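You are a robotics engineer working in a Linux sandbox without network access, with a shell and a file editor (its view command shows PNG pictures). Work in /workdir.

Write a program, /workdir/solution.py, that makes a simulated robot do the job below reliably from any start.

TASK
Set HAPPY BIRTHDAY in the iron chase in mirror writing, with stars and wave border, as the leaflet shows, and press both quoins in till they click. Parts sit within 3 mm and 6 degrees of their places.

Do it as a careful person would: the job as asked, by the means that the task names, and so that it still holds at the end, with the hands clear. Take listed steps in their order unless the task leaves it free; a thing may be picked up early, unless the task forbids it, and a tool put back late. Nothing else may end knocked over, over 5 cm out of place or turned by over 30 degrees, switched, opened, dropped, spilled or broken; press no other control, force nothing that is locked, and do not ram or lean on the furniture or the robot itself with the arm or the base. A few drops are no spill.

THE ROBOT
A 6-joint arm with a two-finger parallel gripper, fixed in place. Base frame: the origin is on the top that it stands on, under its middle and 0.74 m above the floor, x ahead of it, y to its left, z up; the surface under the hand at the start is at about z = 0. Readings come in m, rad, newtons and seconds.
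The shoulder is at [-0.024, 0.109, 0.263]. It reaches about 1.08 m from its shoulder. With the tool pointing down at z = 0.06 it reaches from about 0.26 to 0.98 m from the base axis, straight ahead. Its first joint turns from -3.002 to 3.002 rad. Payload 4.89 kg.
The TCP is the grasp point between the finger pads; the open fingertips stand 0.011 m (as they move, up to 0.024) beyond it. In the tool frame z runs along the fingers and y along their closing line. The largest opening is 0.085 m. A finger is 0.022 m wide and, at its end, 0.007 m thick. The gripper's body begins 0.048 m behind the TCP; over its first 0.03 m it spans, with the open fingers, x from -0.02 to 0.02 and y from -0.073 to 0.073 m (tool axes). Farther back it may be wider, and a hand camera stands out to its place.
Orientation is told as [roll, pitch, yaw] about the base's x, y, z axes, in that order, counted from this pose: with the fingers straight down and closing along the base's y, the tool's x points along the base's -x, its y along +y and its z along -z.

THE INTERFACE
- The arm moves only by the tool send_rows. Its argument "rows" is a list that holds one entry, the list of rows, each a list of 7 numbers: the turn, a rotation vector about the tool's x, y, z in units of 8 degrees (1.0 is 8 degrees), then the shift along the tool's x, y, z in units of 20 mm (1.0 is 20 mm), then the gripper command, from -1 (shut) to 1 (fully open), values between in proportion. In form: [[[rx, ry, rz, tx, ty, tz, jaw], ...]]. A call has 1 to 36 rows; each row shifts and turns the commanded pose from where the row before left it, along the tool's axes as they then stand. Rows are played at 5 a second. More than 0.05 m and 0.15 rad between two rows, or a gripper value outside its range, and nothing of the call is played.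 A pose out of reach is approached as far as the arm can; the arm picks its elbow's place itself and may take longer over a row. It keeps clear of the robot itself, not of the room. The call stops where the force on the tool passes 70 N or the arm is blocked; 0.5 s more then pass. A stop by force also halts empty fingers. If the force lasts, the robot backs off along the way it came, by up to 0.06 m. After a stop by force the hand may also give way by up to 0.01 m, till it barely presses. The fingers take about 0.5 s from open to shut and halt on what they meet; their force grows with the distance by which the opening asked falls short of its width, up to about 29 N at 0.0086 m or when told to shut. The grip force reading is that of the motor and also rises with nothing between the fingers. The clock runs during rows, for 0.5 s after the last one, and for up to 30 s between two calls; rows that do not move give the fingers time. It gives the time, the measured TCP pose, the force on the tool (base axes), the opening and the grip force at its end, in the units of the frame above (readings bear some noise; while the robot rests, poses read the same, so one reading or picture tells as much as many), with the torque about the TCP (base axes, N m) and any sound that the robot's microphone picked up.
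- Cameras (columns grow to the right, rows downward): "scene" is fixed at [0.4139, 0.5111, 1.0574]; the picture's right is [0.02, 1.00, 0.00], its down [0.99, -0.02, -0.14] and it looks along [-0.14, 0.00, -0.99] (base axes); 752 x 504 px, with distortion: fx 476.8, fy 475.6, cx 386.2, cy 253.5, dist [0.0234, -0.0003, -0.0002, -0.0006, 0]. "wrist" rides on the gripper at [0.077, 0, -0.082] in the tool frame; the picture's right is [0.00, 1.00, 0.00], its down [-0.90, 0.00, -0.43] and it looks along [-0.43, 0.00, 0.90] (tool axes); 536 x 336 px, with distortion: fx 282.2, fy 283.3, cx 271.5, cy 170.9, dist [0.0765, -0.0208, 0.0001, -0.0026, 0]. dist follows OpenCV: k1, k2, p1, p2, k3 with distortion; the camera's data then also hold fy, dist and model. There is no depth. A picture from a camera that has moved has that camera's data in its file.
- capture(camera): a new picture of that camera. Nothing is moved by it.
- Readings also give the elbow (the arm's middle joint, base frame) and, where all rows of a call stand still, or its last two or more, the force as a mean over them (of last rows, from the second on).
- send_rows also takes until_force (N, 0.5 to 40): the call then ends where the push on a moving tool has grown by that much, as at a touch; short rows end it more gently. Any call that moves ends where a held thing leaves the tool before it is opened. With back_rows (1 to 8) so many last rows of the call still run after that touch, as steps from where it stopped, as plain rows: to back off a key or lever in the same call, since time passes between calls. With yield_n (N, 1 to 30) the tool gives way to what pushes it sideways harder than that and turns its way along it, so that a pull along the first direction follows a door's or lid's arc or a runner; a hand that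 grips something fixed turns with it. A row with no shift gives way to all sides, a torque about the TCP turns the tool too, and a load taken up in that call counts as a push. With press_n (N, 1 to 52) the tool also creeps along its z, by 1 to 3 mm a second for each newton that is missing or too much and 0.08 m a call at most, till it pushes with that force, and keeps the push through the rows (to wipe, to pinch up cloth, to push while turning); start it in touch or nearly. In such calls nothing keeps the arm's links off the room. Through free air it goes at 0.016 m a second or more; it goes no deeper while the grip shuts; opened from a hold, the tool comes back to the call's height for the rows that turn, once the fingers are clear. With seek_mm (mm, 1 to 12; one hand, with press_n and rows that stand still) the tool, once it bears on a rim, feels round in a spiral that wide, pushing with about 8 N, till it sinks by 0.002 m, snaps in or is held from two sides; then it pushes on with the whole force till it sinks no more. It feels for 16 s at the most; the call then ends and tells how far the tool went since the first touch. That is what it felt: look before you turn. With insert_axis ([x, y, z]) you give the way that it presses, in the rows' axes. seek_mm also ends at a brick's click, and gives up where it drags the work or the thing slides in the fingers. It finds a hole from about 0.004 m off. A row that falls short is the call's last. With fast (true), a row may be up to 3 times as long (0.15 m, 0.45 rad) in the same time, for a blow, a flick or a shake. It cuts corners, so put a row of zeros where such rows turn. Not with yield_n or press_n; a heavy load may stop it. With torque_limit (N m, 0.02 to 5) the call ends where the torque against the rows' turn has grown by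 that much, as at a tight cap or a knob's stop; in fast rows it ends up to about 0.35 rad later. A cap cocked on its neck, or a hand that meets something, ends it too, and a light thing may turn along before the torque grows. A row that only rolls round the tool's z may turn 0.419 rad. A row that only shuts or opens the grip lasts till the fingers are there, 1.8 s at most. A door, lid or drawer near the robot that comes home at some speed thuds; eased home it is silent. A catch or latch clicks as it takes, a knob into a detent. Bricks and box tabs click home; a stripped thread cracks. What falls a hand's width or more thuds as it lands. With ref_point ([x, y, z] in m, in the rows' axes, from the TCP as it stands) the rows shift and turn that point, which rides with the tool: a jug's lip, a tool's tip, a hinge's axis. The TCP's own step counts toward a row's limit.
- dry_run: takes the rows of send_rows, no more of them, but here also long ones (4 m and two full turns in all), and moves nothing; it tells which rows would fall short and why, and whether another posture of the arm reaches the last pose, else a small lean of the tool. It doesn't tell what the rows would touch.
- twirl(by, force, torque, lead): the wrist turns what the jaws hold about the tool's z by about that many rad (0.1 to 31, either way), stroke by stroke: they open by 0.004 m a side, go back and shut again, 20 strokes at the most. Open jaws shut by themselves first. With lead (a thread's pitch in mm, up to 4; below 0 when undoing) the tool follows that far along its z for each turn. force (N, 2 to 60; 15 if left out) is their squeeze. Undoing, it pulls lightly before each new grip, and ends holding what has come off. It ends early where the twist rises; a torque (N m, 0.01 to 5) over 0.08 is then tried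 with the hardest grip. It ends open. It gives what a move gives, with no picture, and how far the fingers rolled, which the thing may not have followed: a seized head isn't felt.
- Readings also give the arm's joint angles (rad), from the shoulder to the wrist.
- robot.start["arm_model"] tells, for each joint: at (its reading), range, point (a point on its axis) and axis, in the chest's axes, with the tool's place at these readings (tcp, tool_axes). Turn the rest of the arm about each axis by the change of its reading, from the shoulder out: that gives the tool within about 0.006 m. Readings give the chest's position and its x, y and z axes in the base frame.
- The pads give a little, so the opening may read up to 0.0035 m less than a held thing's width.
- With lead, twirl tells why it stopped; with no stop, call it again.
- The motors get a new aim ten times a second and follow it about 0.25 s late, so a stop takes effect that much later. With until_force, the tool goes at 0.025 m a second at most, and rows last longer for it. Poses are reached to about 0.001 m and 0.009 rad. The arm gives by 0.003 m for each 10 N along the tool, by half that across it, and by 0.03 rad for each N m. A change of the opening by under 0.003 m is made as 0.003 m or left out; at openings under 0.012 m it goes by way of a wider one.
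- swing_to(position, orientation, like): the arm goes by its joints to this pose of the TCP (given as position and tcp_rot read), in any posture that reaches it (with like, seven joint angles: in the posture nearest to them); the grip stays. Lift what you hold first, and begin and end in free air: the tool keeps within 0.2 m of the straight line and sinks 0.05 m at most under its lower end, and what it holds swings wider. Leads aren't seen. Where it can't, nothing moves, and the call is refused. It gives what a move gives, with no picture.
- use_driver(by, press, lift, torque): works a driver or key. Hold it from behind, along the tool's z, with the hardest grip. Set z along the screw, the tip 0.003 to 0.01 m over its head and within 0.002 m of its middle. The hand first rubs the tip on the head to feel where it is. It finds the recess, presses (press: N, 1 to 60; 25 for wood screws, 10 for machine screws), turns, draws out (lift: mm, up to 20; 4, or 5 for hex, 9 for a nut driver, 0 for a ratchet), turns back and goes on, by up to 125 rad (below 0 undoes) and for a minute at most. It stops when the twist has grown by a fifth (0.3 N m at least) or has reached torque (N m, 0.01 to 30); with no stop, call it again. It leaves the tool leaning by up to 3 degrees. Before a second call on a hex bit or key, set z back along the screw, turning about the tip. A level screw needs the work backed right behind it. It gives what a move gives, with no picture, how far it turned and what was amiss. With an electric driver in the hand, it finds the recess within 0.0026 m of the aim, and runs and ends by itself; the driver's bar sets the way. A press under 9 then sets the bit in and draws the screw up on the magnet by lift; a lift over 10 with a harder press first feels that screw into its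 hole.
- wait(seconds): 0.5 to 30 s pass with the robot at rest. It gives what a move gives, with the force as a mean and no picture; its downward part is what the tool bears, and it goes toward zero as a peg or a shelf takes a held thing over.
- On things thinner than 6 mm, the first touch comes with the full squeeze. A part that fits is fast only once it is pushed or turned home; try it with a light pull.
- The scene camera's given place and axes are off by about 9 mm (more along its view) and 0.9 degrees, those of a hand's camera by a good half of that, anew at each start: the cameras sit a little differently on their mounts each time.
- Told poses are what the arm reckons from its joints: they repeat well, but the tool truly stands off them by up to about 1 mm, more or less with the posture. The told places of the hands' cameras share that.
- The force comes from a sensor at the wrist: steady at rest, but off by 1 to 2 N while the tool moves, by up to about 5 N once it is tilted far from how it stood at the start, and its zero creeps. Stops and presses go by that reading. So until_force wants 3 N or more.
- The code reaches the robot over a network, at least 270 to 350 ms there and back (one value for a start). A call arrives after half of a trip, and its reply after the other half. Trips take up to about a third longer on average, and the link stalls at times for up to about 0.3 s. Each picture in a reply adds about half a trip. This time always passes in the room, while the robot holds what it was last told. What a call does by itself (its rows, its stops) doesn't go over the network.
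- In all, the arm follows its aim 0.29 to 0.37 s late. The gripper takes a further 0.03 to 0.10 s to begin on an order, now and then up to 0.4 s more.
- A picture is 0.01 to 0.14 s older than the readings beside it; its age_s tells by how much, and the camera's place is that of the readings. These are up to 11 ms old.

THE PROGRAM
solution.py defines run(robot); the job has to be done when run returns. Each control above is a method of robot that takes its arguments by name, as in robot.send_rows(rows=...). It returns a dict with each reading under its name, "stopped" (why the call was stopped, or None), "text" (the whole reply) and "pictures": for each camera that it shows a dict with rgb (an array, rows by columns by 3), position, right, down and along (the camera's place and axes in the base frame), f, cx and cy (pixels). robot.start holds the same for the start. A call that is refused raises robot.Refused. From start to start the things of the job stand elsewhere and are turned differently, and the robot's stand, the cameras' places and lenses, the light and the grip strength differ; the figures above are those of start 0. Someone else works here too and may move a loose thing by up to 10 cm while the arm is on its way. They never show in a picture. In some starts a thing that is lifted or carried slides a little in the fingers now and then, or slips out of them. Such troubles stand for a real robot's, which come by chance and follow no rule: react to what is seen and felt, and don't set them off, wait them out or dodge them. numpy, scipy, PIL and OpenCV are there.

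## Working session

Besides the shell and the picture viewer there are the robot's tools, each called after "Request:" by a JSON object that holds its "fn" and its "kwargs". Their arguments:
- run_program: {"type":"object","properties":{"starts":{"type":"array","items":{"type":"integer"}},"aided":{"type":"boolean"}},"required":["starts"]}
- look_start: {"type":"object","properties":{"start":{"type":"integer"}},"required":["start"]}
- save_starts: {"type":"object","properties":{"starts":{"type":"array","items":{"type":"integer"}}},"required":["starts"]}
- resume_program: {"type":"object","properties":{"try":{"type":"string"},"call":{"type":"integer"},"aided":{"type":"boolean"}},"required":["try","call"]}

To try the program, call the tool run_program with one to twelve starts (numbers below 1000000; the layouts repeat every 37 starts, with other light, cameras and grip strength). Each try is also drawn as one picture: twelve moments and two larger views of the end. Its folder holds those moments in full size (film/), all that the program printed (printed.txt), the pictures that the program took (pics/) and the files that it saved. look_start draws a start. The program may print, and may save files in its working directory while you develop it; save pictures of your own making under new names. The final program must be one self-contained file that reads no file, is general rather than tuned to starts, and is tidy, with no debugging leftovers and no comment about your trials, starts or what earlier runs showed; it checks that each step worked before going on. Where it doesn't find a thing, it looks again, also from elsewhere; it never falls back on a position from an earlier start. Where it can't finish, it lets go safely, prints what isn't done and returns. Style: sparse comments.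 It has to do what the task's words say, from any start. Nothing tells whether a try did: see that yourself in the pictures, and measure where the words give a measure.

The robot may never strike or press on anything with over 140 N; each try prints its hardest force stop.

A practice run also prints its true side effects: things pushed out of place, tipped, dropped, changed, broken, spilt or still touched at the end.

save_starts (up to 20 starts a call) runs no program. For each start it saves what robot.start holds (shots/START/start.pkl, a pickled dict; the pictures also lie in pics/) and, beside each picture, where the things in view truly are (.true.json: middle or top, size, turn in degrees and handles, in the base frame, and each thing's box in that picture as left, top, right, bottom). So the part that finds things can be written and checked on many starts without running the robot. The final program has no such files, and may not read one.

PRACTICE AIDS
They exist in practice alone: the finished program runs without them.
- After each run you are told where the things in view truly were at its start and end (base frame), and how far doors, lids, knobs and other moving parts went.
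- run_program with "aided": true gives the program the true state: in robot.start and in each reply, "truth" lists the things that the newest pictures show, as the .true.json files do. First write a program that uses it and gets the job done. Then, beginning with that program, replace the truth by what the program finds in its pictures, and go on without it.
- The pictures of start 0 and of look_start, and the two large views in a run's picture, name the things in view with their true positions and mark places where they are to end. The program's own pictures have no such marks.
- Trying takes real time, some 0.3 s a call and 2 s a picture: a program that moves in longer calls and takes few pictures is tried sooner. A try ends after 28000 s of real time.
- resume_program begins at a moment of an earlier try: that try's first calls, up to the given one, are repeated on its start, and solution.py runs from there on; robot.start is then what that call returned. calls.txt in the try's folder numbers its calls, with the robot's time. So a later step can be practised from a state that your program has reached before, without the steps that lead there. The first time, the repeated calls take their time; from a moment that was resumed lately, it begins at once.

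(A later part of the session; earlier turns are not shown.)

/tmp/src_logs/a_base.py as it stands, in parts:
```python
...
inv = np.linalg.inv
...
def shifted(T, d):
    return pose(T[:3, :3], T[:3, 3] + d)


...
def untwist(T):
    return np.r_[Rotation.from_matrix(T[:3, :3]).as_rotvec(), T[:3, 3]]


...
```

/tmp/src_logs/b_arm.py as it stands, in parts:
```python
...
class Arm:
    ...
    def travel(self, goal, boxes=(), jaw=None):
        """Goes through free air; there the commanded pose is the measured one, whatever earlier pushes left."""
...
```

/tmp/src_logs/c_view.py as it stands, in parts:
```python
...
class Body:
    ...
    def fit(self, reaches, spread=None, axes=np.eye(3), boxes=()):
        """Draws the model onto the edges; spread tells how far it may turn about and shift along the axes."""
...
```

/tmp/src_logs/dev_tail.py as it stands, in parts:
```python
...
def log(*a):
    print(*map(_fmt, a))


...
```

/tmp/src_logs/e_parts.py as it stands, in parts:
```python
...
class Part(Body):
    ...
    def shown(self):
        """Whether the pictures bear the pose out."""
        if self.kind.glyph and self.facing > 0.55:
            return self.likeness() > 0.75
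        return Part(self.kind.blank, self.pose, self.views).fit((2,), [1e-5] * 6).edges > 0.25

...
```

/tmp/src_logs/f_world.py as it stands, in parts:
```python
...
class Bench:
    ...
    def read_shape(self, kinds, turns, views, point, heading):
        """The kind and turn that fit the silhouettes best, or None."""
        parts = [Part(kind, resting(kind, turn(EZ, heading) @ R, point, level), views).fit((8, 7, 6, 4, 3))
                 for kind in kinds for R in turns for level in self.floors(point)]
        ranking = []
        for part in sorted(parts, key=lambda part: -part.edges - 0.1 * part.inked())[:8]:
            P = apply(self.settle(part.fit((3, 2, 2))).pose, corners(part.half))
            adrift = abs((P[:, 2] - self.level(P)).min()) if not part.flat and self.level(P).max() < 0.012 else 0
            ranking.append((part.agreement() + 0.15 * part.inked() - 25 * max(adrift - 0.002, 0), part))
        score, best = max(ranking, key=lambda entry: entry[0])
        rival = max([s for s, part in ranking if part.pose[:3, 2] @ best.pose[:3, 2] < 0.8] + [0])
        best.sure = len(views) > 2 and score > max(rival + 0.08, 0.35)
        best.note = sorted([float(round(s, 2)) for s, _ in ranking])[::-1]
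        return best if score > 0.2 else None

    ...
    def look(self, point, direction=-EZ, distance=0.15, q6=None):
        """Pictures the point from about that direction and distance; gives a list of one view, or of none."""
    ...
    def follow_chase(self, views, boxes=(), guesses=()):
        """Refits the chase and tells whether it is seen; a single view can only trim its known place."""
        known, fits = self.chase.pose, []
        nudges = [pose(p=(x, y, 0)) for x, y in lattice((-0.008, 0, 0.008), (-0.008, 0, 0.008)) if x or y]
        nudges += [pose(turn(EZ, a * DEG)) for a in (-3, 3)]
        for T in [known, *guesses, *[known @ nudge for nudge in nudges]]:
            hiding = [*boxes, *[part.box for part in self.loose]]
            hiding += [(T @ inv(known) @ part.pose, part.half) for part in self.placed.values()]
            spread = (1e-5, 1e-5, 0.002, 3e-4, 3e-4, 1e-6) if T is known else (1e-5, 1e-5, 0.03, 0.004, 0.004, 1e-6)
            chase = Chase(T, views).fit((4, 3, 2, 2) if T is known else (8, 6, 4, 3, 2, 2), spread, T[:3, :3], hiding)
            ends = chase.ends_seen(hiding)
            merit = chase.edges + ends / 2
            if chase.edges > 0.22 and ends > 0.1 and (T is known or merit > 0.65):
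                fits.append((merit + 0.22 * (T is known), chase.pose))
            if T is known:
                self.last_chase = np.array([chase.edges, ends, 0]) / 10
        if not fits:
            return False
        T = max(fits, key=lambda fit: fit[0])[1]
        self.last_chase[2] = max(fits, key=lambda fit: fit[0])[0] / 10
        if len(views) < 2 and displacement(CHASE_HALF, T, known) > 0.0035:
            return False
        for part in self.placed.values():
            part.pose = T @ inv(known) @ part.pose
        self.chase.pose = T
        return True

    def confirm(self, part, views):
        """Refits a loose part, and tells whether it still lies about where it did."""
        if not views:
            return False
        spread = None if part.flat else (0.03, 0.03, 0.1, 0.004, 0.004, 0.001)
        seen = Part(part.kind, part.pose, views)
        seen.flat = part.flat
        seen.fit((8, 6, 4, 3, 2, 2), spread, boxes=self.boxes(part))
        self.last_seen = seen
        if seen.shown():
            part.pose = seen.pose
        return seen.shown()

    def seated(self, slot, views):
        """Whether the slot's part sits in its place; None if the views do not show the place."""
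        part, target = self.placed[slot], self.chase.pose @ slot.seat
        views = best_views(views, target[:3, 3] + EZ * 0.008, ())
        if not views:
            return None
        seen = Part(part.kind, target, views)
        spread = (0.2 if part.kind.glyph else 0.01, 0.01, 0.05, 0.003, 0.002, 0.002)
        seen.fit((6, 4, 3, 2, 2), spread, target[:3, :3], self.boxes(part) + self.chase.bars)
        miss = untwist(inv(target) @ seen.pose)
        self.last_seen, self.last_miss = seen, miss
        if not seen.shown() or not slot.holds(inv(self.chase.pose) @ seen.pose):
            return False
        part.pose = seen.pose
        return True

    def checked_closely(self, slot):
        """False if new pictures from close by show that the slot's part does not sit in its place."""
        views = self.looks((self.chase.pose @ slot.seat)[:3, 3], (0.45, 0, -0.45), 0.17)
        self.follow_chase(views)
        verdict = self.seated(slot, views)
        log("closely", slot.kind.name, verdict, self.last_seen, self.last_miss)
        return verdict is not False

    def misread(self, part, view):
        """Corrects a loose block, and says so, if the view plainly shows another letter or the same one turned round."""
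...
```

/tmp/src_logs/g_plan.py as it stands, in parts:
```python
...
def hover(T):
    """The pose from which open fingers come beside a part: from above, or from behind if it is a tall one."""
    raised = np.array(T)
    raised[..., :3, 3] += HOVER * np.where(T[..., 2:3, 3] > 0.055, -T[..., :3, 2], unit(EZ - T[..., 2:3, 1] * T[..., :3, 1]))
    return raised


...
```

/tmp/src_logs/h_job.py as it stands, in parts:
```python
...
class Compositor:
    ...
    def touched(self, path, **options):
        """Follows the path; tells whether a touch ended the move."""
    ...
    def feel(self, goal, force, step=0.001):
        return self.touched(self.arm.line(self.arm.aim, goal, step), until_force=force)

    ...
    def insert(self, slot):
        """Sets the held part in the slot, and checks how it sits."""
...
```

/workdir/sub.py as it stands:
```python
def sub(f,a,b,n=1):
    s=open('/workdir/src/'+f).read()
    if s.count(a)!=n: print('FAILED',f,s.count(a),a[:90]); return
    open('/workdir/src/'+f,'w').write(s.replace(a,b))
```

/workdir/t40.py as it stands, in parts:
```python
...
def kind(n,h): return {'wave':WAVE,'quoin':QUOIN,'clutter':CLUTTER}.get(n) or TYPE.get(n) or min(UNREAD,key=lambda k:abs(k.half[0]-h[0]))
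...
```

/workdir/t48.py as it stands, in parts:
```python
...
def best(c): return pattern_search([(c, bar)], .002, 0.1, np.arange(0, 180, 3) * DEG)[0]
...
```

```bash
cd /workdir && cat src/g_plan.py
```

```text
HOVER = 0.055


class Slot:
    """A part's place in the chase's frame."""

    def __init__(self, kind, channel, x):
        self.kind, self.channel = kind, channel
        self.seat = pose(p=(x, CHANNELS[channel][:, 1].mean(), FLOOR + kind.half[2]))

    def holds(self, T):
        """Whether a part at the pose T sits in this place."""
        miss = untwist(inv(self.seat) @ T)
        return norm(miss[3:]) < 0.005 and norm(miss[:3] * (0.55, 1, 1)) < 6 * DEG and displacement(self.kind.half, T, self.seat) < 0.007


def forme():
    """The slots in the order of work. In mirror writing each line begins at the right."""
    slots, quoins, end = [], [], CHANNELS[0][:, 0].max()
    for channel, line in enumerate(("*HAPPY*", "BIRTHDAY")):
        edge = end
        for letter in line:
            slots.append(Slot(TYPE[letter], channel, edge - TYPE[letter].half[0]))
            edge -= 2 * TYPE[letter].half[0]
        quoins.append(Slot(QUOIN, channel, (edge - end) / 2))
    return slots + [Slot(WAVE, 2, 0)] + quoins


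class Grasp:
    """A tool pose in the part's frame, with the part's width between the fingers; askew, it takes the corners."""

    def __init__(self, tool, width, margin=0.006, askew=False):
        self.tool, self.width, self.opening, self.askew = tool, width, width + 2 * margin, askew


def hover(T):
    """The pose from which open fingers come beside a part: from above, or from behind if it is a tall one."""
    raised = np.array(T)
    raised[..., :3, 3] += HOVER * np.where(T[..., 2:3, 3] > 0.055, -T[..., :3, 2], unit(EZ - T[..., 2:3, 1] * T[..., :3, 1]))
    return raised


def as_balls(half, T):
    P = lattice(*[np.linspace(-h, h, int(h / 0.012) + 2) for h in half])
    return np.c_[apply(T, P), np.zeros(len(P))]


def displacement(half, a, b):
    return norm(apply(a, corners(half)) - apply(b, corners(half)), axis=1).max()


def headroom(part, tools, width, up):
    """How far the hand stays above the part's lowest point when that direction of the part is up."""
    balls = hand_balls(width)
    heights = (up @ tools[:, :3, :3]) @ balls[:, :3].T + (tools[:, :3, 3] @ up)[:, None] - balls[:, 3]
    return heights.min(1) + np.abs(up) @ part.half


def one_per_turn(poses, costs):
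    """The index of the cheapest pose of each orientation, the cheapest first; infinite costs are left out."""
    best = {}
    for k in np.argsort(costs)[:np.isfinite(costs).sum()]:
        best.setdefault(poses[k][:3, :3].tobytes(), k)
    return list(best.values())


def turns_to_upright(kind, up):
    if up[2] or (kind is WAVE and up[1]):
        return 0 if up[2] > 0 else 2
    return 1


@cache
def grasps(kind, axis):
    """Tool poses that close along the axis and cover enough of the part, with a cost for each."""
    low, high = np.r_[-kind.half[:2], kind.flank.min() if axis == 0 else -kind.half[2]], np.r_[kind.half[:2], kind.flank.max()]
    face = lattice(*[(0,) if k == axis else np.arange(low[k] + 0.001, high[k], 0.002) for k in range(3)])
    tips = lattice(*[(0,) if k == axis else np.linspace(-h - 0.002, h + 0.002, 19) for k, h in enumerate(kind.half)])
    y, tools, costs = np.eye(3)[axis], [], []
    for angle in np.arange(0, 360, 10) * DEG:
        z = turn(y, angle) @ np.roll(y, 1)
        x = np.cross(y, z)
        offset = face - tips[:, None]
        covered = (np.abs(offset @ x) < 0.011) & (np.abs(offset @ z + 0.015) < 0.015)
        area = covered.sum(1) * 4
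        lever = norm(covered @ face, axis=1) / np.maximum(covered.sum(1), 1)
        for k in np.flatnonzero((area > 55) & (lever < 0.068)):
            T = pose(np.c_[x, y, z], tips[k] - z * fingertip(2 * kind.half[axis]))
            tools += [T, T @ HALF_TURN]
            costs += [300 / min(area[k], 260) + lever[k] / 0.03 + 2 * (lever[k] > 0.036) + (axis == 2) * 0.5] * 2
    return np.array(tools), np.array(costs)


class Planner:
    """Chooses how to take a part, and where to put it down if it cannot go straight into the chase."""

    def __init__(self, bench):
        self.bench, self.arm = bench, bench.arm

    def obstacles(self, part):
        return [self.bench.board.box, *self.bench.chase.bars, *self.bench.boxes(part)]

    def room_for(self, tools, grasp, boxes):
        """The hand's least clearance while it comes down to the poses and shuts."""
        gap = self.arm.clearance(tools, grasp.width, boxes)
        for share in (0, 0.3, 1):
            free = gap > 0
            if free.any():
                raised = tools[free] + share * (hover(tools[free]) - tools[free])
                gap[free] = np.minimum(gap[free], self.arm.clearance(raised, grasp.opening, boxes))
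        return gap

    def setting_grasps(self, kind, slot):
        """Grasps from above that leave the part's right side free and can reach the slot, if one is given."""
        width, found = 2 * kind.half[1], []
        for pitch in np.array([0, -10, 10, -20, 20]) * DEG:
            tip = np.array([0 if kind is WAVE else kind.half[0] - 0.013, 0, kind.half[2] - 0.0095 + 0.011 * abs(pitch)])
            for roll in (0, np.pi):
                R = turn(EY, pitch) @ turn(EZ, roll) @ DOWN
                tool = pose(R, tip - R[:, 2] * fingertip(width))
                put = self.bench.chase.pose @ slot.seat @ tool if slot else None
                if not slot or self.arm.clearance([put, hover(put)], width).min() > 0.002:
                    found += [Grasp(tool, width, margin) for margin in (0.006, 0.003)]
            if found:
                break
        return found

    def setting_grasp(self, part, slot):
        """The best grasp that takes the part straight to the slot, or None; a part may count as turned round."""
        options = []
        for T in part.equal_poses:
            for grasp in self.setting_grasps(part.kind, slot):
                ends = np.array([T, self.bench.chase.pose @ slot.seat]) @ grasp.tool
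                if self.room_for(ends[:1], grasp, self.obstacles(part))[0] > 0.002:
                    roll = np.ptp(self.arm.model.solve(ends)[0][:, 5])
                    options.append((self.arm.effort(ends)[0] + roll + 10 * (grasp.opening < grasp.width + 0.01), grasp, T))
        if not options:
            return None
        _, grasp, part.pose = min(options, key=lambda option: option[0])
        return grasp

    def pickups(self, part, T, up, skew):
        """For each direction the best grasp that takes the part at the pose T and can land it with its axis up upward."""
        options = []
        for axis in range(3):
            width = 2 * part.half @ np.abs(turn(up, skew)[:, axis])
            if up[axis] or abs(T[2, axis]) > 0.6 or width > 0.06:
                continue
            tools, costs = grasps(part.kind, axis)
            tools = pose(turn(up, skew)) @ tools
            lean, landing_lean = -tools[:, :3, 2] @ T[2, :3], -tools[:, :3, 2] @ up
            keep = (lean > 0.3) & (landing_lean > 0.3)
            tools, costs = tools[keep], (costs + 2 * (1 - lean) + 2 * (1 - landing_lean))[keep]
            above = headroom(part, tools, width, up)
            keep = (above > 0.002) & (headroom(part, tools, width, T[2, :3]) > 0.0015)
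            tools, costs, above = tools[keep], costs[keep], above[keep]
            if not keep.any():
                continue
            for margin in (0.006, 0.003):
                taken, jaws = T @ tools, Grasp(None, width, margin)
                gap = self.room_for(taken, jaws, self.obstacles(part))
                gap[self.arm.clearance(taken, jaws.opening, [(T, part.half)]) < 0.001] = 0
                gap[self.arm.clearance(hover(taken), jaws.opening, [(T, part.half)]) < 0.008] = 0
                total = costs + 0.1 * self.arm.effort(taken) + (margin < 0.006)
                total += np.maximum(0.004 - gap, 0) / 0.002 + np.maximum(0.004 - above, 0) / 0.002
                options += [(total[k], Grasp(tools[k], width, margin, skew != 0)) for k in np.flatnonzero(gap > 0.0015)]
        return [options[k][1] for k in one_per_turn([grasp.tool for _, grasp in options], [c for c, _ in options])]

    def landings(self, part, up):
        """Free, level places for the part with its axis up upward, with a cost for each."""
        bench = self.bench
        spots = lattice(np.arange(-0.3, 0.35, 0.03), np.arange(-0.3, 0.11, 0.03), (0,))
        places = apply(bench.board.pose, spots)
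        turns = np.array([turn(EZ, a) @ align(up, EZ) for a in np.arange(0, 360, 30) * DEG])
        reach = norm(places[:, :2] - self.arm.model.origin[:2], axis=1)
        levels = bench.level(places)
        poses = np.array([resting(part.kind, R, p, level) for p, level in zip(places, levels) for R in turns])
        cost = np.repeat(3 * norm(places - bench.chase.place, axis=1) + 20 * (reach - 0.58) ** 2 + (levels == 0), len(turns))
        halo = as_balls((part.half + 0.015) * (up == 0), np.eye(4))[:, :3]
        P = halo @ poses[:, :3, :3].transpose(0, 2, 1) + poses[:, None, :3, 3]
        level = bench.level(P)
        P[..., 2] = 0.015
        gap = np.min([box_distance(body, P).min(1) for body in [bench.chase.box, *bench.boxes(part), *self.arm.STAND]], 0)
        keep = (np.ptp(level, axis=1) == 0) & (gap > 0.012)
        return poses[keep], (cost + np.maximum(0.04 - gap, 0) / 0.015)[keep]

    def transfers(self, part, T, up, slot, skew=0):
        """Yields grasps, each with a pose in which it can put the part down; an upright part can be set from there."""
        options = self.pickups(part, T, up, skew)
        if not options:
            return
        boxes, (poses, cost) = self.obstacles(part), self.landings(part, up)
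        if up[2] > 0:
            free = np.zeros(len(poses), bool)
            for grasp in self.setting_grasps(part.kind, slot)[::2]:
                taken = poses @ grasp.tool
                free |= (self.room_for(taken, grasp, boxes) > 0.005) & (self.arm.clearance(hover(taken), grasp.opening) > 0.02)
            poses, cost = poses[free], cost[free]
        for grasp in options if len(poses) else ():
            put = poses @ grasp.tool
            good = self.arm.clearance(hover(put), grasp.opening, boxes, 0.02) > 0.012
            good &= self.arm.clearance(put, grasp.width, boxes) > 0.0015
            good &= self.arm.clearance(put, grasp.width + 0.008, boxes) > 0.0015
            q = self.arm.model.solve(np.array([T @ grasp.tool, *put]))[0]
            total = cost + 0.2 * np.abs(q[1:] - q[0]).max(1) + 2 * np.maximum(np.abs(q[1:, 5]) - 2.6, 0)
            for k in one_per_turn(poses, np.where(good, total, np.inf))[::2]:
                if self.arm.clearance([hover(put[k])], grasp.opening, [(poses[k], part.half)]) > 0.009:
                    yield grasp, poses[k]

    def transfer(self, part, slot, T=None, moves=4):
        """The first grasp and landing of a way to get the part upright and free to be set; None if there is none."""
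        T = part.pose if T is None else T
        now = Part(part.kind, T).up
        turns = turns_to_upright(part.kind, now)
        ups = [[EZ], [EZ], [EX, -EX]][turns]
        for up in ups + [now] * (0 < turns < moves):
            for grasp, landing in islice(self.transfers(part, T, up, slot), 10):
                if up[2] > 0 or self.transfer(part, slot, landing, turns_to_upright(part.kind, up)):
                    return grasp, landing
        return None

    def fetch(self, part, slot):
        """A grasp askew to the part's sides, with a landing, for a part that the hand cannot face squarely."""
        skews = np.array([12, -12, 24, -24, 36, -36, 45, -45]) * DEG
        return next((plan for skew in skews for plan in self.transfers(part, part.pose, part.up, slot, skew)), None)

    def pushers(self, part, way, reach):
        """Tool poses in which the shut fingertips stand a little behind the part, the most upright first."""
        side, bottom = np.cross(EZ, way), part.place[2] - np.abs(part.pose[2, :3]) @ part.half
        heading = turn(EZ, np.arctan2(way[1], way[0])) @ DOWN
        leans = sorted(lattice(*[np.arange(-60, 61, 15)] * 2) * DEG, key=norm)
        turns = np.array([turn(way, a) @ turn(side, b) @ turn(EZ, k * np.pi / 2) @ heading for a, b in leans for k in range(4)])
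        tips = lattice((-0.011, 0.011), (-0.007, 0.007), (fingertip(0),)) @ turns.transpose(0, 2, 1)
        places = (part.place - way * (reach + 0.008)) * (1, 1, 0) - (tips.mean(1) @ side)[:, None] * side
        places -= (tips @ way).max(1)[:, None] * way + tips[..., 2].min(1)[:, None] * EZ
        heights = [h for h in bottom + np.array([0.004, 0.008, 0.012]) if h < 2 * part.place[2] - bottom - 0.004]
        return np.array([pose(R, p + EZ * h) for R, p in zip(turns, places) for h in heights])

    def strokes(self, part, way, reach):
        """Yields the free pushes along the way, the shortest first, as length, way and first pose of the tool."""
        boxes, body = self.obstacles(part), as_balls(part.half - 0.002, part.pose)[:, :3]
        tools = self.pushers(part, way, reach)
        tools = tools[self.room_for(tools, Grasp(None, 0, 0), [part.box, *boxes]) > 0.002]
        for cm in range(38):
            d = way * cm / 100
            gap = min(box_distance(other, body + d).min() for other in boxes + self.arm.room + self.arm.STAND)
            if not len(tools) or gap < -0.001 or self.bench.level(part.place + d) != self.bench.level(part.place):
                return
            tools = tools[self.arm.clearance(pose(p=d + way * 0.008) @ tools, 0, boxes) > 0.002]
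            if len(tools) and cm in (3, 5, 8, 12, 16, 21, 26, 31, 37):
                yield cm / 100, way, tools[0]

    def shove(self, part, slot):
        """The ends of a push that brings the part to where it can be taken, or None."""
        T = part.pose
        ways = [self.strokes(part, unit(T[:3, k] * (s, s, 0)), part.half[k]) for k in range(3) for s in (1, -1) if abs(T[2, k]) < 0.6]
        for length, way, tool in merge(*ways, key=lambda stroke: stroke[0]):
            if self.transfer(part, slot, shifted(T, way * (length - 0.015))):
                return tool, shifted(tool, way * (length + 0.008))
        return None
```

```bash
cd /workdir && cat -n src/h_job.py
```

```text
     1	WAVE_TILT = 4 * DEG
     2	
     3	
     4	def tipped(kind, angle):
     5	    """A turn about a part's lower right edge that lifts its left end."""
     6	    toe = kind.half * (1, 0, -1)
     7	    return pose(p=toe) @ pose(turn(EY, angle)) @ pose(p=-toe)
     8	
     9	
    10	class Compositor:
    11	    """Carries out the job, slot by slot."""
    12	
    13	    def __init__(self, robot):
    14	        self.arm = Arm(robot)
    15	        self.bench = Bench(self.arm)
    16	        self.planner = Planner(self.bench)
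    17	        self.slots = forme()
    18	        self.held = self.grasp = self.in_hand = None
    19	        self.focus, self.proofed, self.bias = None, False, {}
    20	
    21	    @property
    22	    def empty(self):
    23	        return [slot for slot in self.slots if slot not in self.bench.placed]
    24	
    25	    @property
    26	    def unlocked(self):
    27	        return [slot for slot in self.slots if slot.kind is QUOIN and slot.channel not in self.bench.locked]
    28	
    29	    @property
    30	    def gripping(self):
    31	        return self.held is not None and abs(self.arm.opening - self.grasp.width) < 0.005
    32	
    33	    def touched(self, path, **options):
    34	        """Follows the path; tells whether a touch ended the move."""
    35	        start, stopped = self.arm.aim, self.arm.follow(path, **options)
    36	        if stopped and any(reason in stopped for reason in ("left the tool", "blocked", "out of reach")):
    37	            if "left the tool" not in stopped:
    38	                self.arm.shun(path[-1])
    39	                self.arm.back_out([start, *path])
    40	            raise Trouble(stopped)
    41	        return bool(stopped)
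    42	
    43	    def feel(self, goal, force, step=0.001):
    44	        return self.touched(self.arm.line(self.arm.aim, goal, step), until_force=force)
    45	
    46	    def descend(self, above, goal, force):
    47	        return self.touched(self.arm.line(self.arm.aim, above) + self.arm.line(above, goal, 0.005), until_force=force)
    48	
    49	    def rise(self):
    50	        self.touched(self.arm.line(self.arm.aim, hover(self.arm.aim), 0.015))
    51	
    52	    def take(self, part, grasp):
    53	        """Picks the part up; gives False if a last look shows that the plan has to be made anew."""
    54	        arm, bench, planned = self.arm, self.bench, part.pose
    55	        self.focus = part.place
    56	        arm.travel(hover(planned @ grasp.tool), bench.boxes(), grasp.opening)
    57	        view = bench.snap()
    58	        ok = bench.confirm(part, [view])
    59	        log("confirm", part.kind.name, ok, bench.last_seen, untwist(inv(planned) @ bench.last_seen.pose))
    60	        if not ok and not bench.confirm(part, bench.look(part.place)):
    61	            bench.loose.remove(part)
    62	            raise Trouble(f"'{part.kind.name}' is not where it was")
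    63	        if displacement(part.half, part.pose, planned) > 0.004 or (ok and bench.misread(part, view)):
    64	            return False
    65	        goal = part.pose @ grasp.tool
    66	        if not ok:
    67	            arm.travel(hover(goal), bench.boxes(), grasp.opening)
    68	        bench.loose.remove(part)
    69	        self.descend(hover(goal), goal, 8)
    70	        if norm((arm.tool - goal)[:3, 3]) > 0.003:
    71	            arm.shun(goal)
    72	            raise Trouble("the fingers met something")
    73	        in_hand = inv(arm.tool) @ part.pose
    74	        arm.grip(0)
    75	        log("grip", arm.opening, grasp.width, untwist(inv(goal) @ arm.tool))
    76	        least = 2 * part.half.min() if grasp.askew else grasp.width
    77	        if not least - 0.0045 < arm.opening < grasp.width + 0.0045:
    78	            arm.grip(max(grasp.opening, arm.opening + 0.008))
    79	            arm.shun(goal)
    80	            raise Trouble(f"'{part.kind.name}' is not between the fingers as planned")
    81	        R, p = in_hand[:3, :3], in_hand[:3, 3]
    82	        closing = EY if grasp.askew else R[:, np.abs(R[1]).argmax()]
    83	        self.held, self.grasp, grasp.width = part, grasp, arm.opening
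    84	        self.hold(pose(align(closing * np.sign(closing[1]), EY) @ R, p * (1, 0, 1)))
    85	        self.rise()
    86	        return True
    87	
    88	    def hold(self, in_hand):
    89	        self.in_hand, self.arm.load = in_hand, as_balls(self.held.half, in_hand)
    90	
    91	    def inspect(self):
    92	        """Pictures the held part, and notes it if it has slid between the fingers."""
    93	        view, tool, part = self.bench.snap(), self.arm.tool, self.held
    94	        if not self.gripping:
    95	            raise Trouble("the held thing left the tool")
    96	        seen = Part(part.kind, tool @ self.in_hand, [view])
    97	        seen.fit((12, 10, 7, 5, 3, 2, 2), (0.002, 0.1, 0.002, 0.003, 0.001, 0.003), tool[:3, :3])
    98	        slid = departure(inv(tool) @ seen.pose, self.in_hand)
    99	        log("inspect", seen.shown(), seen, slid)
   100	        if seen.shown() and (norm(slid[3:]) > 0.004 or abs(slid[1]) > (0.03 if part.kind is WAVE else 0.12)):
   101	            self.hold(nudged(self.in_hand, slid * (0, 1, 0, 1, 0, 1)))
   102	            log("SLID")
   103	        return view
   104	
   105	    def let_go(self):
   106	        T = self.arm.tool @ self.in_hand
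   107	        self.held, self.arm.load = None, np.zeros((0, 4))
   108	        self.arm.grip(self.grasp.width + 0.008)
   109	        self.rise()
   110	        return T
   111	
   112	    def put_down(self, landing):
   113	        arm, bench, part = self.arm, self.bench, self.held
   114	        arm.travel(hover(landing @ inv(self.in_hand)), bench.boxes())
   115	        self.inspect()
   116	        self.focus, goal = landing[:3, 3], landing @ inv(self.in_hand)
   117	        self.descend(hover(goal), shifted(goal, 0.007 * EZ), 8)
   118	        if (arm.tool - goal)[2, 3] > 0.011:
   119	            raise Trouble("something is in the way of putting a part down")
   120	        self.feel(shifted(goal, -0.006 * EZ), 3)
   121	        T = self.let_go()
   122	        long = T[:3, int(part.kind is not WAVE)]
   123	        if part.kind is WAVE and abs(long[2]) > 0.9:
   124	            part.pose, part.flat = resting(WAVE, landing[:3, :3], T[:3, 3], float(bench.level(T[:3, 3]))), True
   125	        else:
   126	            bench.views = []
   127	            part = bench.study(T[:3, 3], np.arctan2(long[1], long[0]), part.kind is WAVE)
   128	        log("staged", part, part and part.up, untwist(inv(landing) @ T))
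   129	        if part is None:
   130	            raise Trouble("a part is not where it was put down")
   131	        part.staged = True
   132	        bench.loose.append(part)
   133	
   134	    def push(self, part, start, end):
   135	        """Pushes the part along with the shut fingertips, then finds it again."""
   136	        arm, bench = self.arm, self.bench
   137	        self.focus = part.place
   138	        arm.travel(hover(start), bench.boxes(), 0)
   139	        bench.loose.remove(part)
   140	        if self.feel(start, 6, 0.005):
   141	            arm.shun(start)
   142	            raise Trouble("the fingers met something")
   143	        hit = self.feel(end, 6, 0.005)
   144	        way = (arm.tool - start)[:3, 3]
   145	        log("pushed", hit, way)
   146	        self.touched([shifted(arm.aim, -0.004 * unit(way))])
   147	        self.rise()
   148	        self.focus = part.place + way
   149	        bench.search(self.focus)
   150	
   151	    def steer(self, goal, normal):
   152	        """Trims the hand's place across the normal till it reads as the goal does."""
   153	        arm = self.arm
   154	        for _ in range(3):
   155	            miss = (goal - arm.tool)[:3, 3]
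   156	            miss -= normal * (miss @ normal)
   157	            if norm(miss) < 0.001 and abs(miss @ self.bench.chase.pose[:3, 1]) < 0.0003:
   158	                break
   159	            self.touched([shifted(arm.aim, 0.8 * miss)])
   160	
   161	    def offset(self, slot, point=(0, 0, 0)):
   162	        """How far a point of the held part is from where it belongs, in the chase's axes."""
   163	        return apply(inv(self.bench.chase.pose @ slot.seat) @ self.arm.tool @ self.in_hand, point) - point
   164	
   165	    def sink(self, slot, height, point):
   166	        """Lowers the held part till the point is that far above its place, feeling for the channel on the way."""
   167	        arm, normal = self.arm, self.bench.chase.pose[:3, 2]
   168	        for force in (4, 8):
   169	            if self.offset(slot, point)[2] > height + 0.0025:
   170	                hit = self.feel(shifted(arm.aim, normal * (height - self.offset(slot, point)[2])), force)
   171	                log("sink", force, hit, self.offset(slot, point), arm.state["force"])
   172	        if self.offset(slot, point)[2] > DEPTH / 2:
   173	            self.touched([arm.aim] * 3, press_n=8, seek_mm=3, insert_axis=list(-normal @ arm.aim[:3, :3]))
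   174	            log("seek", str(arm.state["stopped"])[:40], self.offset(slot, point))
   175	        return self.offset(slot, point)[2] < DEPTH / 2
   176	
   177	    def slide(self, slot):
   178	        """Eases the held part off what it bears on, and slides it to the right till it touches."""
   179	        arm, (right, _, normal) = self.arm, self.bench.chase.pose[:3, :3].T
   180	        for force, enough in ((3.5, -0.0015 if slot.kind is not WAVE else 1), (6, -0.005), (7, -0.005)):
   181	            if self.offset(slot)[0] < -0.003:
   182	                self.touched([shifted(arm.aim, arm.give + normal * 0.0012)])
   183	            hit = self.feel(shifted(arm.aim, right * (0.0025 - self.offset(slot)[0])), force)
   184	            log("slide", hit, self.offset(slot), np.round(self.arm.state["force"] @ self.bench.chase.pose[:3, :3], 1).tolist())
   185	            if self.offset(slot)[0] > enough:
   186	                return True
   187	        return False
   188	
   189	    def lay_wave(self, slot):
   190	        """Swings the wave's left end down into the channel and pushes it to the floor."""
   191	        arm, normal = self.arm, self.bench.chase.pose[:3, 2]
   192	        start = arm.aim @ self.in_hand
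   193	        hit = self.touched([start @ tipped(WAVE, -a) @ inv(self.in_hand) for a in np.linspace(0, WAVE_TILT, 13)], until_force=8)
   194	        log("level", hit, self.offset(slot), arm.state["moment"])
   195	        for force in (8, 12):
   196	            self.feel(shifted(arm.aim, -normal * (self.offset(slot)[2] + 0.002)), force)
   197	            log("down", self.offset(slot), arm.state["moment"])
   198	            if self.offset(slot)[2] < 0.0025:
   199	                return True
   200	            self.slide(slot)
   201	        return False
   202	
   203	    def enter(self, slot, gap):
   204	        """Lowers the held part by the gap left of its place, the wave right end first; tells whether it went in."""
   205	        arm, bench, kind = self.arm, self.bench, slot.kind
   206	        toe, roll = kind.half * (1, 0, -1), self.grasp.tool[1, 1] > 0
   207	        bias = self.bias.get(roll, self.bias.get(not roll, 0))
   208	        lead = pose(p=(-gap, bias, 0)) @ tipped(kind, WAVE_TILT * (kind is WAVE))
   209	
   210	        def held_at(height):
   211	            return bench.chase.pose @ slot.seat @ pose(p=EZ * height) @ lead @ inv(self.in_hand)
   212	
   213	        arm.travel(held_at(0.04), bench.boxes())
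   214	        self.focus = bench.chase.place
   215	        view = self.inspect()
   216	        slid = departure(self.in_hand, inv(self.grasp.tool))
   217	        if norm(slid[3:]) > 0.009 or norm(slid[:3]) > 0.2:
   218	            raise Trouble(f"'{kind.name}' has slid between the fingers")
   219	        before = bench.chase.pose
   220	        if not bench.follow_chase([view], [(arm.tool @ self.in_hand, kind.half)]):
   221	            if not bench.follow_chase(bench.looks(bench.chase.place, (0.3, -0.3), 0.22)):
   222	                raise Trouble("the chase is not where it was")
   223	            arm.travel(held_at(0.04), bench.boxes())
   224	        log("chase", bench.last_chase, untwist(inv(before) @ bench.chase.pose))
   225	        brink = held_at(DEPTH + 0.004)
   226	        self.descend(held_at(0.035), brink, 7)
   227	        log("brink", bool(arm.state["stopped"]), self.offset(slot, toe), "bias", float(bias))
   228	        if self.offset(slot, toe)[2] > DEPTH + 0.008:
   229	            return False
   230	        self.steer(brink, bench.chase.pose[:3, 2])
   231	        aimed = self.offset(slot, toe)[1]
   232	        if not self.sink(slot, 0.003 if kind is WAVE else -0.001, toe):
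   233	            return False
   234	        guided = self.offset(slot, toe)[1] - aimed
   235	        middle = aimed + guided + np.sign(guided) * 0.0004 * (abs(guided) > 0.0006)
   236	        self.bias[roll] = np.clip(0.3 * bias + 0.7 * middle, -0.0025, 0.0025)
   237	        return True
   238	
   239	    def insert(self, slot):
   240	        """Sets the held part in the slot, and checks how it sits."""
   241	        arm, bench, part = self.arm, self.bench, self.held
   242	        for gap in np.array((0, 1, -1) if part.kind is QUOIN else (5, 8, 11)) * MM:
   243	            home = self.enter(slot, gap) and (part.kind is QUOIN or self.slide(slot))
   244	            if home and (part.kind is not WAVE or self.lay_wave(slot)):
   245	                break
   246	            self.touched(arm.line(arm.aim, shifted(arm.aim, 0.03 * bench.chase.pose[:3, 2]), 0.01))
   247	        else:
   248	            raise Trouble(f"'{part.kind.name}' does not go into its channel")
   249	        self.proofed, released = False, self.let_go()
   250	        part.pose, part.flat, bench.placed[slot] = bench.chase.pose @ slot.seat, False, part
   251	        view = bench.snap()
   252	        bench.follow_chase([view])
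   253	        ok = bench.seated(slot, [view])
   254	        log("seated", part.kind.name, ok, bench.last_seen, bench.last_miss, bench.last_chase)
   255	        if not ok and not bench.checked_closely(slot):
   256	            part.pose = released
   257	            bench.loose.append(bench.placed.pop(slot))
   258	            raise Trouble(f"'{part.kind.name}' does not sit in its place")
   259	
   260	    def press(self, slot):
   261	        """Presses the quoin in with the shut fingertips till it clicks."""
   262	        arm, bench = self.arm, self.bench
   263	        self.focus, clicks = bench.chase.place, arm.clicks
   264	        top = bench.chase.pose @ slot.seat @ pose(p=(-0.001, 0, QUOIN.half[2] + 0.01))
   265	        turns = lattice((0, -12, 12), (0, -12, 12), (90, -90)) * DEG
   266	        tools = np.array([top @ pose(turn(EX, a) @ turn(EY, b) @ turn(EZ, c) @ DOWN) for a, b, c in turns])
   267	        tools = tools @ pose(p=-EZ * fingertip(0))
   268	        blocked = np.minimum(arm.clearance(tools, 0), arm.clearance(hover(tools), 0)) < 0.002
   269	        goal = tools[(arm.effort(tools) + 100 * blocked + 60 * norm(turns[:, :2], axis=1)).argmin()]
   270	        arm.travel(hover(goal), bench.boxes(), 0)
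   271	        if not self.feel(goal, 8, 0.005):
   272	            self.steer(goal, top[:3, 2])
   273	            self.feel(shifted(arm.aim, -0.014 * top[:3, 2]), 6)
   274	        for force in (25, 35, 45):
   275	            self.touched([arm.aim] * 8, press_n=force)
   276	            log("press", force, apply(inv(bench.chase.pose @ slot.seat), apply(arm.tool, EZ * fingertip(0))), arm.state["force"])
   277	            if arm.clicks > clicks:
   278	                bench.locked.add(slot.channel)
   279	                break
   280	        self.rise()
   281	        if slot.channel not in bench.locked:
   282	            raise Trouble("the quoin did not click")
   283	
   284	    def shift(self, part):
   285	        """Moves the part to a free place, turning it toward upright; else pushes it, or makes room round it."""
   286	        bench, planner = self.bench, self.planner
   287	        wanted = {slot.kind: slot for slot in reversed(self.empty)}
   288	        slot = wanted.get(part.kind)
   289	        plan = planner.transfer(part, slot)
   290	        if not plan:
   291	            stroke = planner.shove(part, slot)
   292	            if stroke:
   293	                log("shove", part, part.pose[2, :3], apply(inv(self.bench.board.pose), part.place))
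   294	                self.push(part, *stroke)
   295	                return
   296	        neighbours = [other for other in bench.loose if other is not part and (other.kind in wanted or other.kind in UNREAD)
   297	                      and not other.staged and box_distance(part.box, other.place) < 0.09]
   298	        mover = part
   299	        while not plan and neighbours:
   300	            mover = min(neighbours, key=lambda other: box_distance(part.box, other.place))
   301	            neighbours.remove(mover)
   302	            plan = planner.transfer(mover, wanted.get(mover.kind))
   303	        if not plan:
   304	            mover, plan = part, planner.fetch(part, slot)
   305	        if not plan:
   306	            part.sure, self.focus = False, part.place
   307	            self.arm.shunned.clear()
   308	            raise Trouble(f"'{part.kind.name}' cannot be taken where it lies")
   309	        grasp, landing = plan
   310	        log("shift", mover, mover.pose[2, :3], apply(inv(self.bench.board.pose), mover.place), "lean", -(mover.pose @ grasp.tool)[2, 2], -(landing @ grasp.tool)[2, 2], "to", landing[2, :3], apply(inv(self.bench.board.pose), landing[:3, 3]), "ASKEW" * bool(grasp.askew))
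   311	        if self.take(mover, grasp):
   312	            self.put_down(landing)
   313	
   314	    def candidates(self, slot):
   315	        """The loose parts of the slot's kind, or else the blocks that are not read yet."""
   316	        fitting = [part for part in self.bench.loose if part.kind is slot.kind]
   317	        unread = [part for part in self.bench.loose if part.kind in UNREAD and slot.kind in TYPE.values()]
   318	        return sorted(fitting or unread, key=lambda part: (part.edges < 0.2, not part.staged, norm(part.place - self.bench.chase.place)))
   319	
   320	    def fill(self, slot):
   321	        """Takes the next step toward filling the slot."""
   322	        if not self.candidates(slot):
   323	            have, need = ([thing.kind for thing in things] for things in (self.bench.loose, self.empty))
   324	            self.bench.reread([part for part in self.bench.loose if have.count(part.kind) > need.count(part.kind)])
   325	        fitting = self.candidates(slot)
   326	        if not fitting:
   327	            self.focus, self.bench.loose = None, [part for part in self.bench.loose if part.kind not in (*UNREAD, CLUTTER)]
   328	            raise Trouble(f"'{slot.kind.name}' is not found")
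   329	        for part in fitting:
   330	            grasp = part.kind is slot.kind and part.up[2] > 0 and self.planner.setting_grasp(part, slot)
   331	            if grasp:
   332	                if self.take(part, grasp):
   333	                    self.insert(slot)
   334	                return
   335	        self.shift(fitting[0])
   336	
   337	    def tally(self):
   338	        """Counts as set what sits in its place with no gap to its right; all else in the chase counts as loose."""
   339	        bench, broken = self.bench, set()
   340	        for slot in self.slots:
   341	            if slot.channel in broken and slot in bench.placed:
   342	                bench.loose.append(bench.placed.pop(slot))
   343	            for part in bench.loose if slot.channel not in broken and slot not in bench.placed else ():
   344	                for T in part.equal_poses:
   345	                    if part.kind is slot.kind and slot.holds(inv(bench.chase.pose) @ T):
   346	                        part.pose, bench.placed[slot], self.proofed = T, part, False
   347	                        log("ADOPTED", part)
   348	            if slot not in bench.placed:
   349	                broken.add(slot.channel)
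   350	        bench.loose = [part for part in bench.loose if part not in bench.placed.values()]
   351	
   352	    def step(self):
   353	        bench = self.bench
   354	        self.tally()
   355	        strays = [part for part in bench.loose if part.kind is not CLUTTER and bench.level(part.place) > 0.012]
   356	        if strays and self.empty:
   357	            self.shift(min(strays, key=lambda part: part.place @ bench.chase.pose[:3, 0]))
   358	        elif self.empty:
   359	            self.fill(self.empty[0])
   360	        elif not self.proofed:
   361	            bench.search(bench.chase.place)
   362	            self.proofed = True
   363	        else:
   364	            self.press(self.unlocked[0])
   365	
   366	    def lift_clear(self):
   367	        arm = self.arm
   368	        if not self.gripping:
   369	            self.held, arm.load = None, np.zeros((0, 4))
   370	        height = arm.aim[2, 3]
   371	        if height < 0.06 or (height < 0.16 and arm.clearance([hover(arm.aim)], arm.opening) > 0.002):
   372	            arm.move(hover(arm.aim), 0.015)
   373	
   374	    def free_hand(self):
   375	        if self.gripping:
   376	            arm, part = self.arm, self.held
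   377	            poses, cost = self.planner.landings(part, self.held.up)
   378	            put, boxes = poses @ inv(self.in_hand), self.planner.obstacles(part)
   379	            cost += 100 * (np.minimum(arm.clearance(put, self.grasp.opening, boxes), arm.clearance(hover(put), self.grasp.opening, boxes)) < 0.001)
   380	            self.put_down(poses[(cost + 0.2 * arm.effort(put)).argmin()])
   381	
   382	    def recover(self, everywhere):
   383	        """Finds out afresh how things stand, and ends with an empty hand."""
   384	        self.lift_clear()
   385	        if everywhere or self.focus is None:
   386	            self.bench.survey()
   387	        else:
   388	            self.bench.search(self.focus)
   389	        for part in self.bench.loose:
   390	            log("part", part, apply(inv(self.bench.board.pose), part.place), part.pose[2, :3])
   391	        if self.held and not self.gripping:
   392	            raise Trouble("the held thing left the tool")
   393	        self.free_hand()
   394	
   395	    def work(self):
   396	        """Goes on as long as it gets further."""
   397	        best, idle, lost = 0, 0, True
   398	        while idle < 36 and (self.empty or self.unlocked):
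   399	            try:
   400	                if lost:
   401	                    self.recover(idle > 18)
   402	                else:
   403	                    self.step()
   404	                idle, lost = idle + 1, False
   405	            except (Trouble, ValueError, self.arm.robot.Refused) as trouble:
   406	                print("Looking again:", trouble)
   407	                log("trouble", self.arm.state["time"], "" if isinstance(trouble, Trouble) else traceback.format_exc())
   408	                if self.held and not self.gripping:
   409	                    self.focus = self.arm.tool[:3, 3]
   410	                idle, lost = idle + 3, True
   411	            done = len(self.bench.placed) + len(self.bench.locked)
   412	            if done > best:
   413	                best, idle = done, 0
   414	                self.arm.shunned.clear()
   415	
   416	    def retire(self):
   417	        """Lets go, lifts the hand clear and tells what is not done."""
   418	        arm, bench = self.arm, self.bench
   419	        try:
   420	            self.lift_clear()
   421	            self.free_hand()
   422	        except (Trouble, arm.robot.Refused):
   423	            if self.gripping:
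   424	                arm.move(shifted(arm.aim, -EZ * arm.aim[2, 3]), 0.003, until_force=4)
   425	                self.let_go()
   426	        if bench.surveyed:
   427	            views = bench.look(bench.chase.place, distance=0.22)
   428	            if bench.follow_chase(views):
   429	                for slot in list(bench.placed):
   430	                    if bench.seated(slot, views) is False and not bench.checked_closely(slot):
   431	                        del bench.placed[slot]
   432	                    log("final", slot.kind.name, bench.last_seen, bench.last_miss)
   433	        for slot in self.empty:
   434	            print(f"Not done: '{slot.kind.name}' is not set in line {slot.channel + 1}.")
   435	        for slot in self.unlocked:
   436	            print(f"Not done: the quoin of line {slot.channel + 1} is not pressed in.")
   437	        if not self.empty and not self.unlocked:
   438	            print("The forme is set, and both quoins have clicked.")
   439	
   440	
   441	def run(robot):
   442	    job = Compositor(robot)
   443	    try:
   444	        job.work()
   445	    finally:
   446	        job.retire()
```

```bash
cd /workdir && cat > /tmp/strip.py <<'EOF'
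import re, sys
sys.path.insert(0, '/workdir')
from sub import sub
# f_world
sub('f_world.py', "        best.note = sorted([float(round(s, 2)) for s, _ in ranking])[::-1]\n", "")
sub('f_world.py', "            if T is known:\n                self.last_chase = np.array([chase.edges, ends, 0]) / 10\n", "")
sub('f_world.py', "        self.last_chase[2] = max(fits, key=lambda fit: fit[0])[0] / 10\n", "")
sub('f_world.py', """        self.last_seen = seen
        if seen.shown():
            part.pose = seen.pose
        return seen.shown()
""", """        if not seen.shown():
            return False
        part.pose = seen.pose
        return True
""")
sub('f_world.py', "        miss = untwist(inv(target) @ seen.pose)\n        self.last_seen, self.last_miss = seen, miss\n", "")
sub('f_world.py', """        verdict = self.seated(slot, views)
        log("closely", slot.kind.name, verdict, self.last_seen, self.last_miss)
        return verdict is not False
""", """        return self.seated(slot, views) is not False
""")
# h_job
sub('h_job.py', "        ok = bench.confirm(part, [view])\n", "        seen = bench.confirm(part, [view])\n")
sub('h_job.py', "        if not ok and not bench.confirm(part, bench.look(part.place)):", "        if not seen and not bench.confirm(part, bench.look(part.place)):")
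sub('h_job.py', "(ok and bench.misread(part, view))", "(seen and bench.misread(part, view))")
sub('h_job.py', "        if not ok:\n            arm.travel(hover(goal)", "        if not seen:\n            arm.travel(hover(goal)")
sub('h_job.py', "        hit = self.feel(end, 6, 0.005)\n", "        self.feel(end, 6, 0.005)\n")
sub('h_job.py', "                hit = self.feel(shifted(arm.aim, normal * (height", "                self.feel(shifted(arm.aim, normal * (height")
sub('h_job.py', "            hit = self.feel(shifted(arm.aim, right", "            self.feel(shifted(arm.aim, right")
sub('h_job.py', "        hit = self.touched([start @ tipped", "        self.touched([start @ tipped")
sub('h_job.py', "        before = bench.chase.pose\n", "")
sub('h_job.py', "        ok = bench.seated(slot, [view])\n", "")
sub('h_job.py', "        if not ok and not bench.checked_closely(slot):", "        if not bench.seated(slot, [view]) and not bench.checked_closely(slot):")
sub('h_job.py', "        for part in self.bench.loose:\n            log(\"part\"", "        log(\"part\"")
for f in ('b_arm.py', 'f_world.py', 'h_job.py'):
    p = '/workdir/src/' + f
    s = open(p).read()
    s = re.sub(r'^\s*log\(.*\n', '', s, flags=re.M)
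    open(p, 'w').write(s)
EOF
cat sub.py; python3 /tmp/strip.py; diff -r src src_withlogs | grep -c '^[<>]'; grep -n "log(" src/?_*.py; diff src_withlogs/h_job.py src/h_job.py | grep '^>' ; diff src_withlogs/b_arm.py src/b_arm.py
```

```text
def sub(f,a,b,n=1):
    s=open('/workdir/src/'+f).read()
    if s.count(a)!=n: print('FAILED',f,s.count(a),a[:90]); return
    open('/workdir/src/'+f,'w').write(s.replace(a,b))
63
src/c_view.py:20:        logs = np.log(self.smoothed() + 5)
>         seen = bench.confirm(part, [view])
>         if not seen and not bench.confirm(part, bench.look(part.place)):
>         if displacement(part.half, part.pose, planned) > 0.004 or (seen and bench.misread(part, view)):
>         if not seen:
>         self.feel(end, 6, 0.005)
>                 self.feel(shifted(arm.aim, normal * (height - self.offset(slot, point)[2])), force)
>             self.feel(shifted(arm.aim, right * (0.0025 - self.offset(slot)[0])), force)
>         self.touched([start @ tipped(WAVE, -a) @ inv(self.in_hand) for a in np.linspace(0, WAVE_TILT, 13)], until_force=8)
>         if not bench.seated(slot, [view]) and not bench.checked_closely(slot):
284d283
<             log("short", miss)
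292d290
<         log("BACK OUT", self.state["text"][:400], np.array(self.state["joint angles"]).tolist())
```

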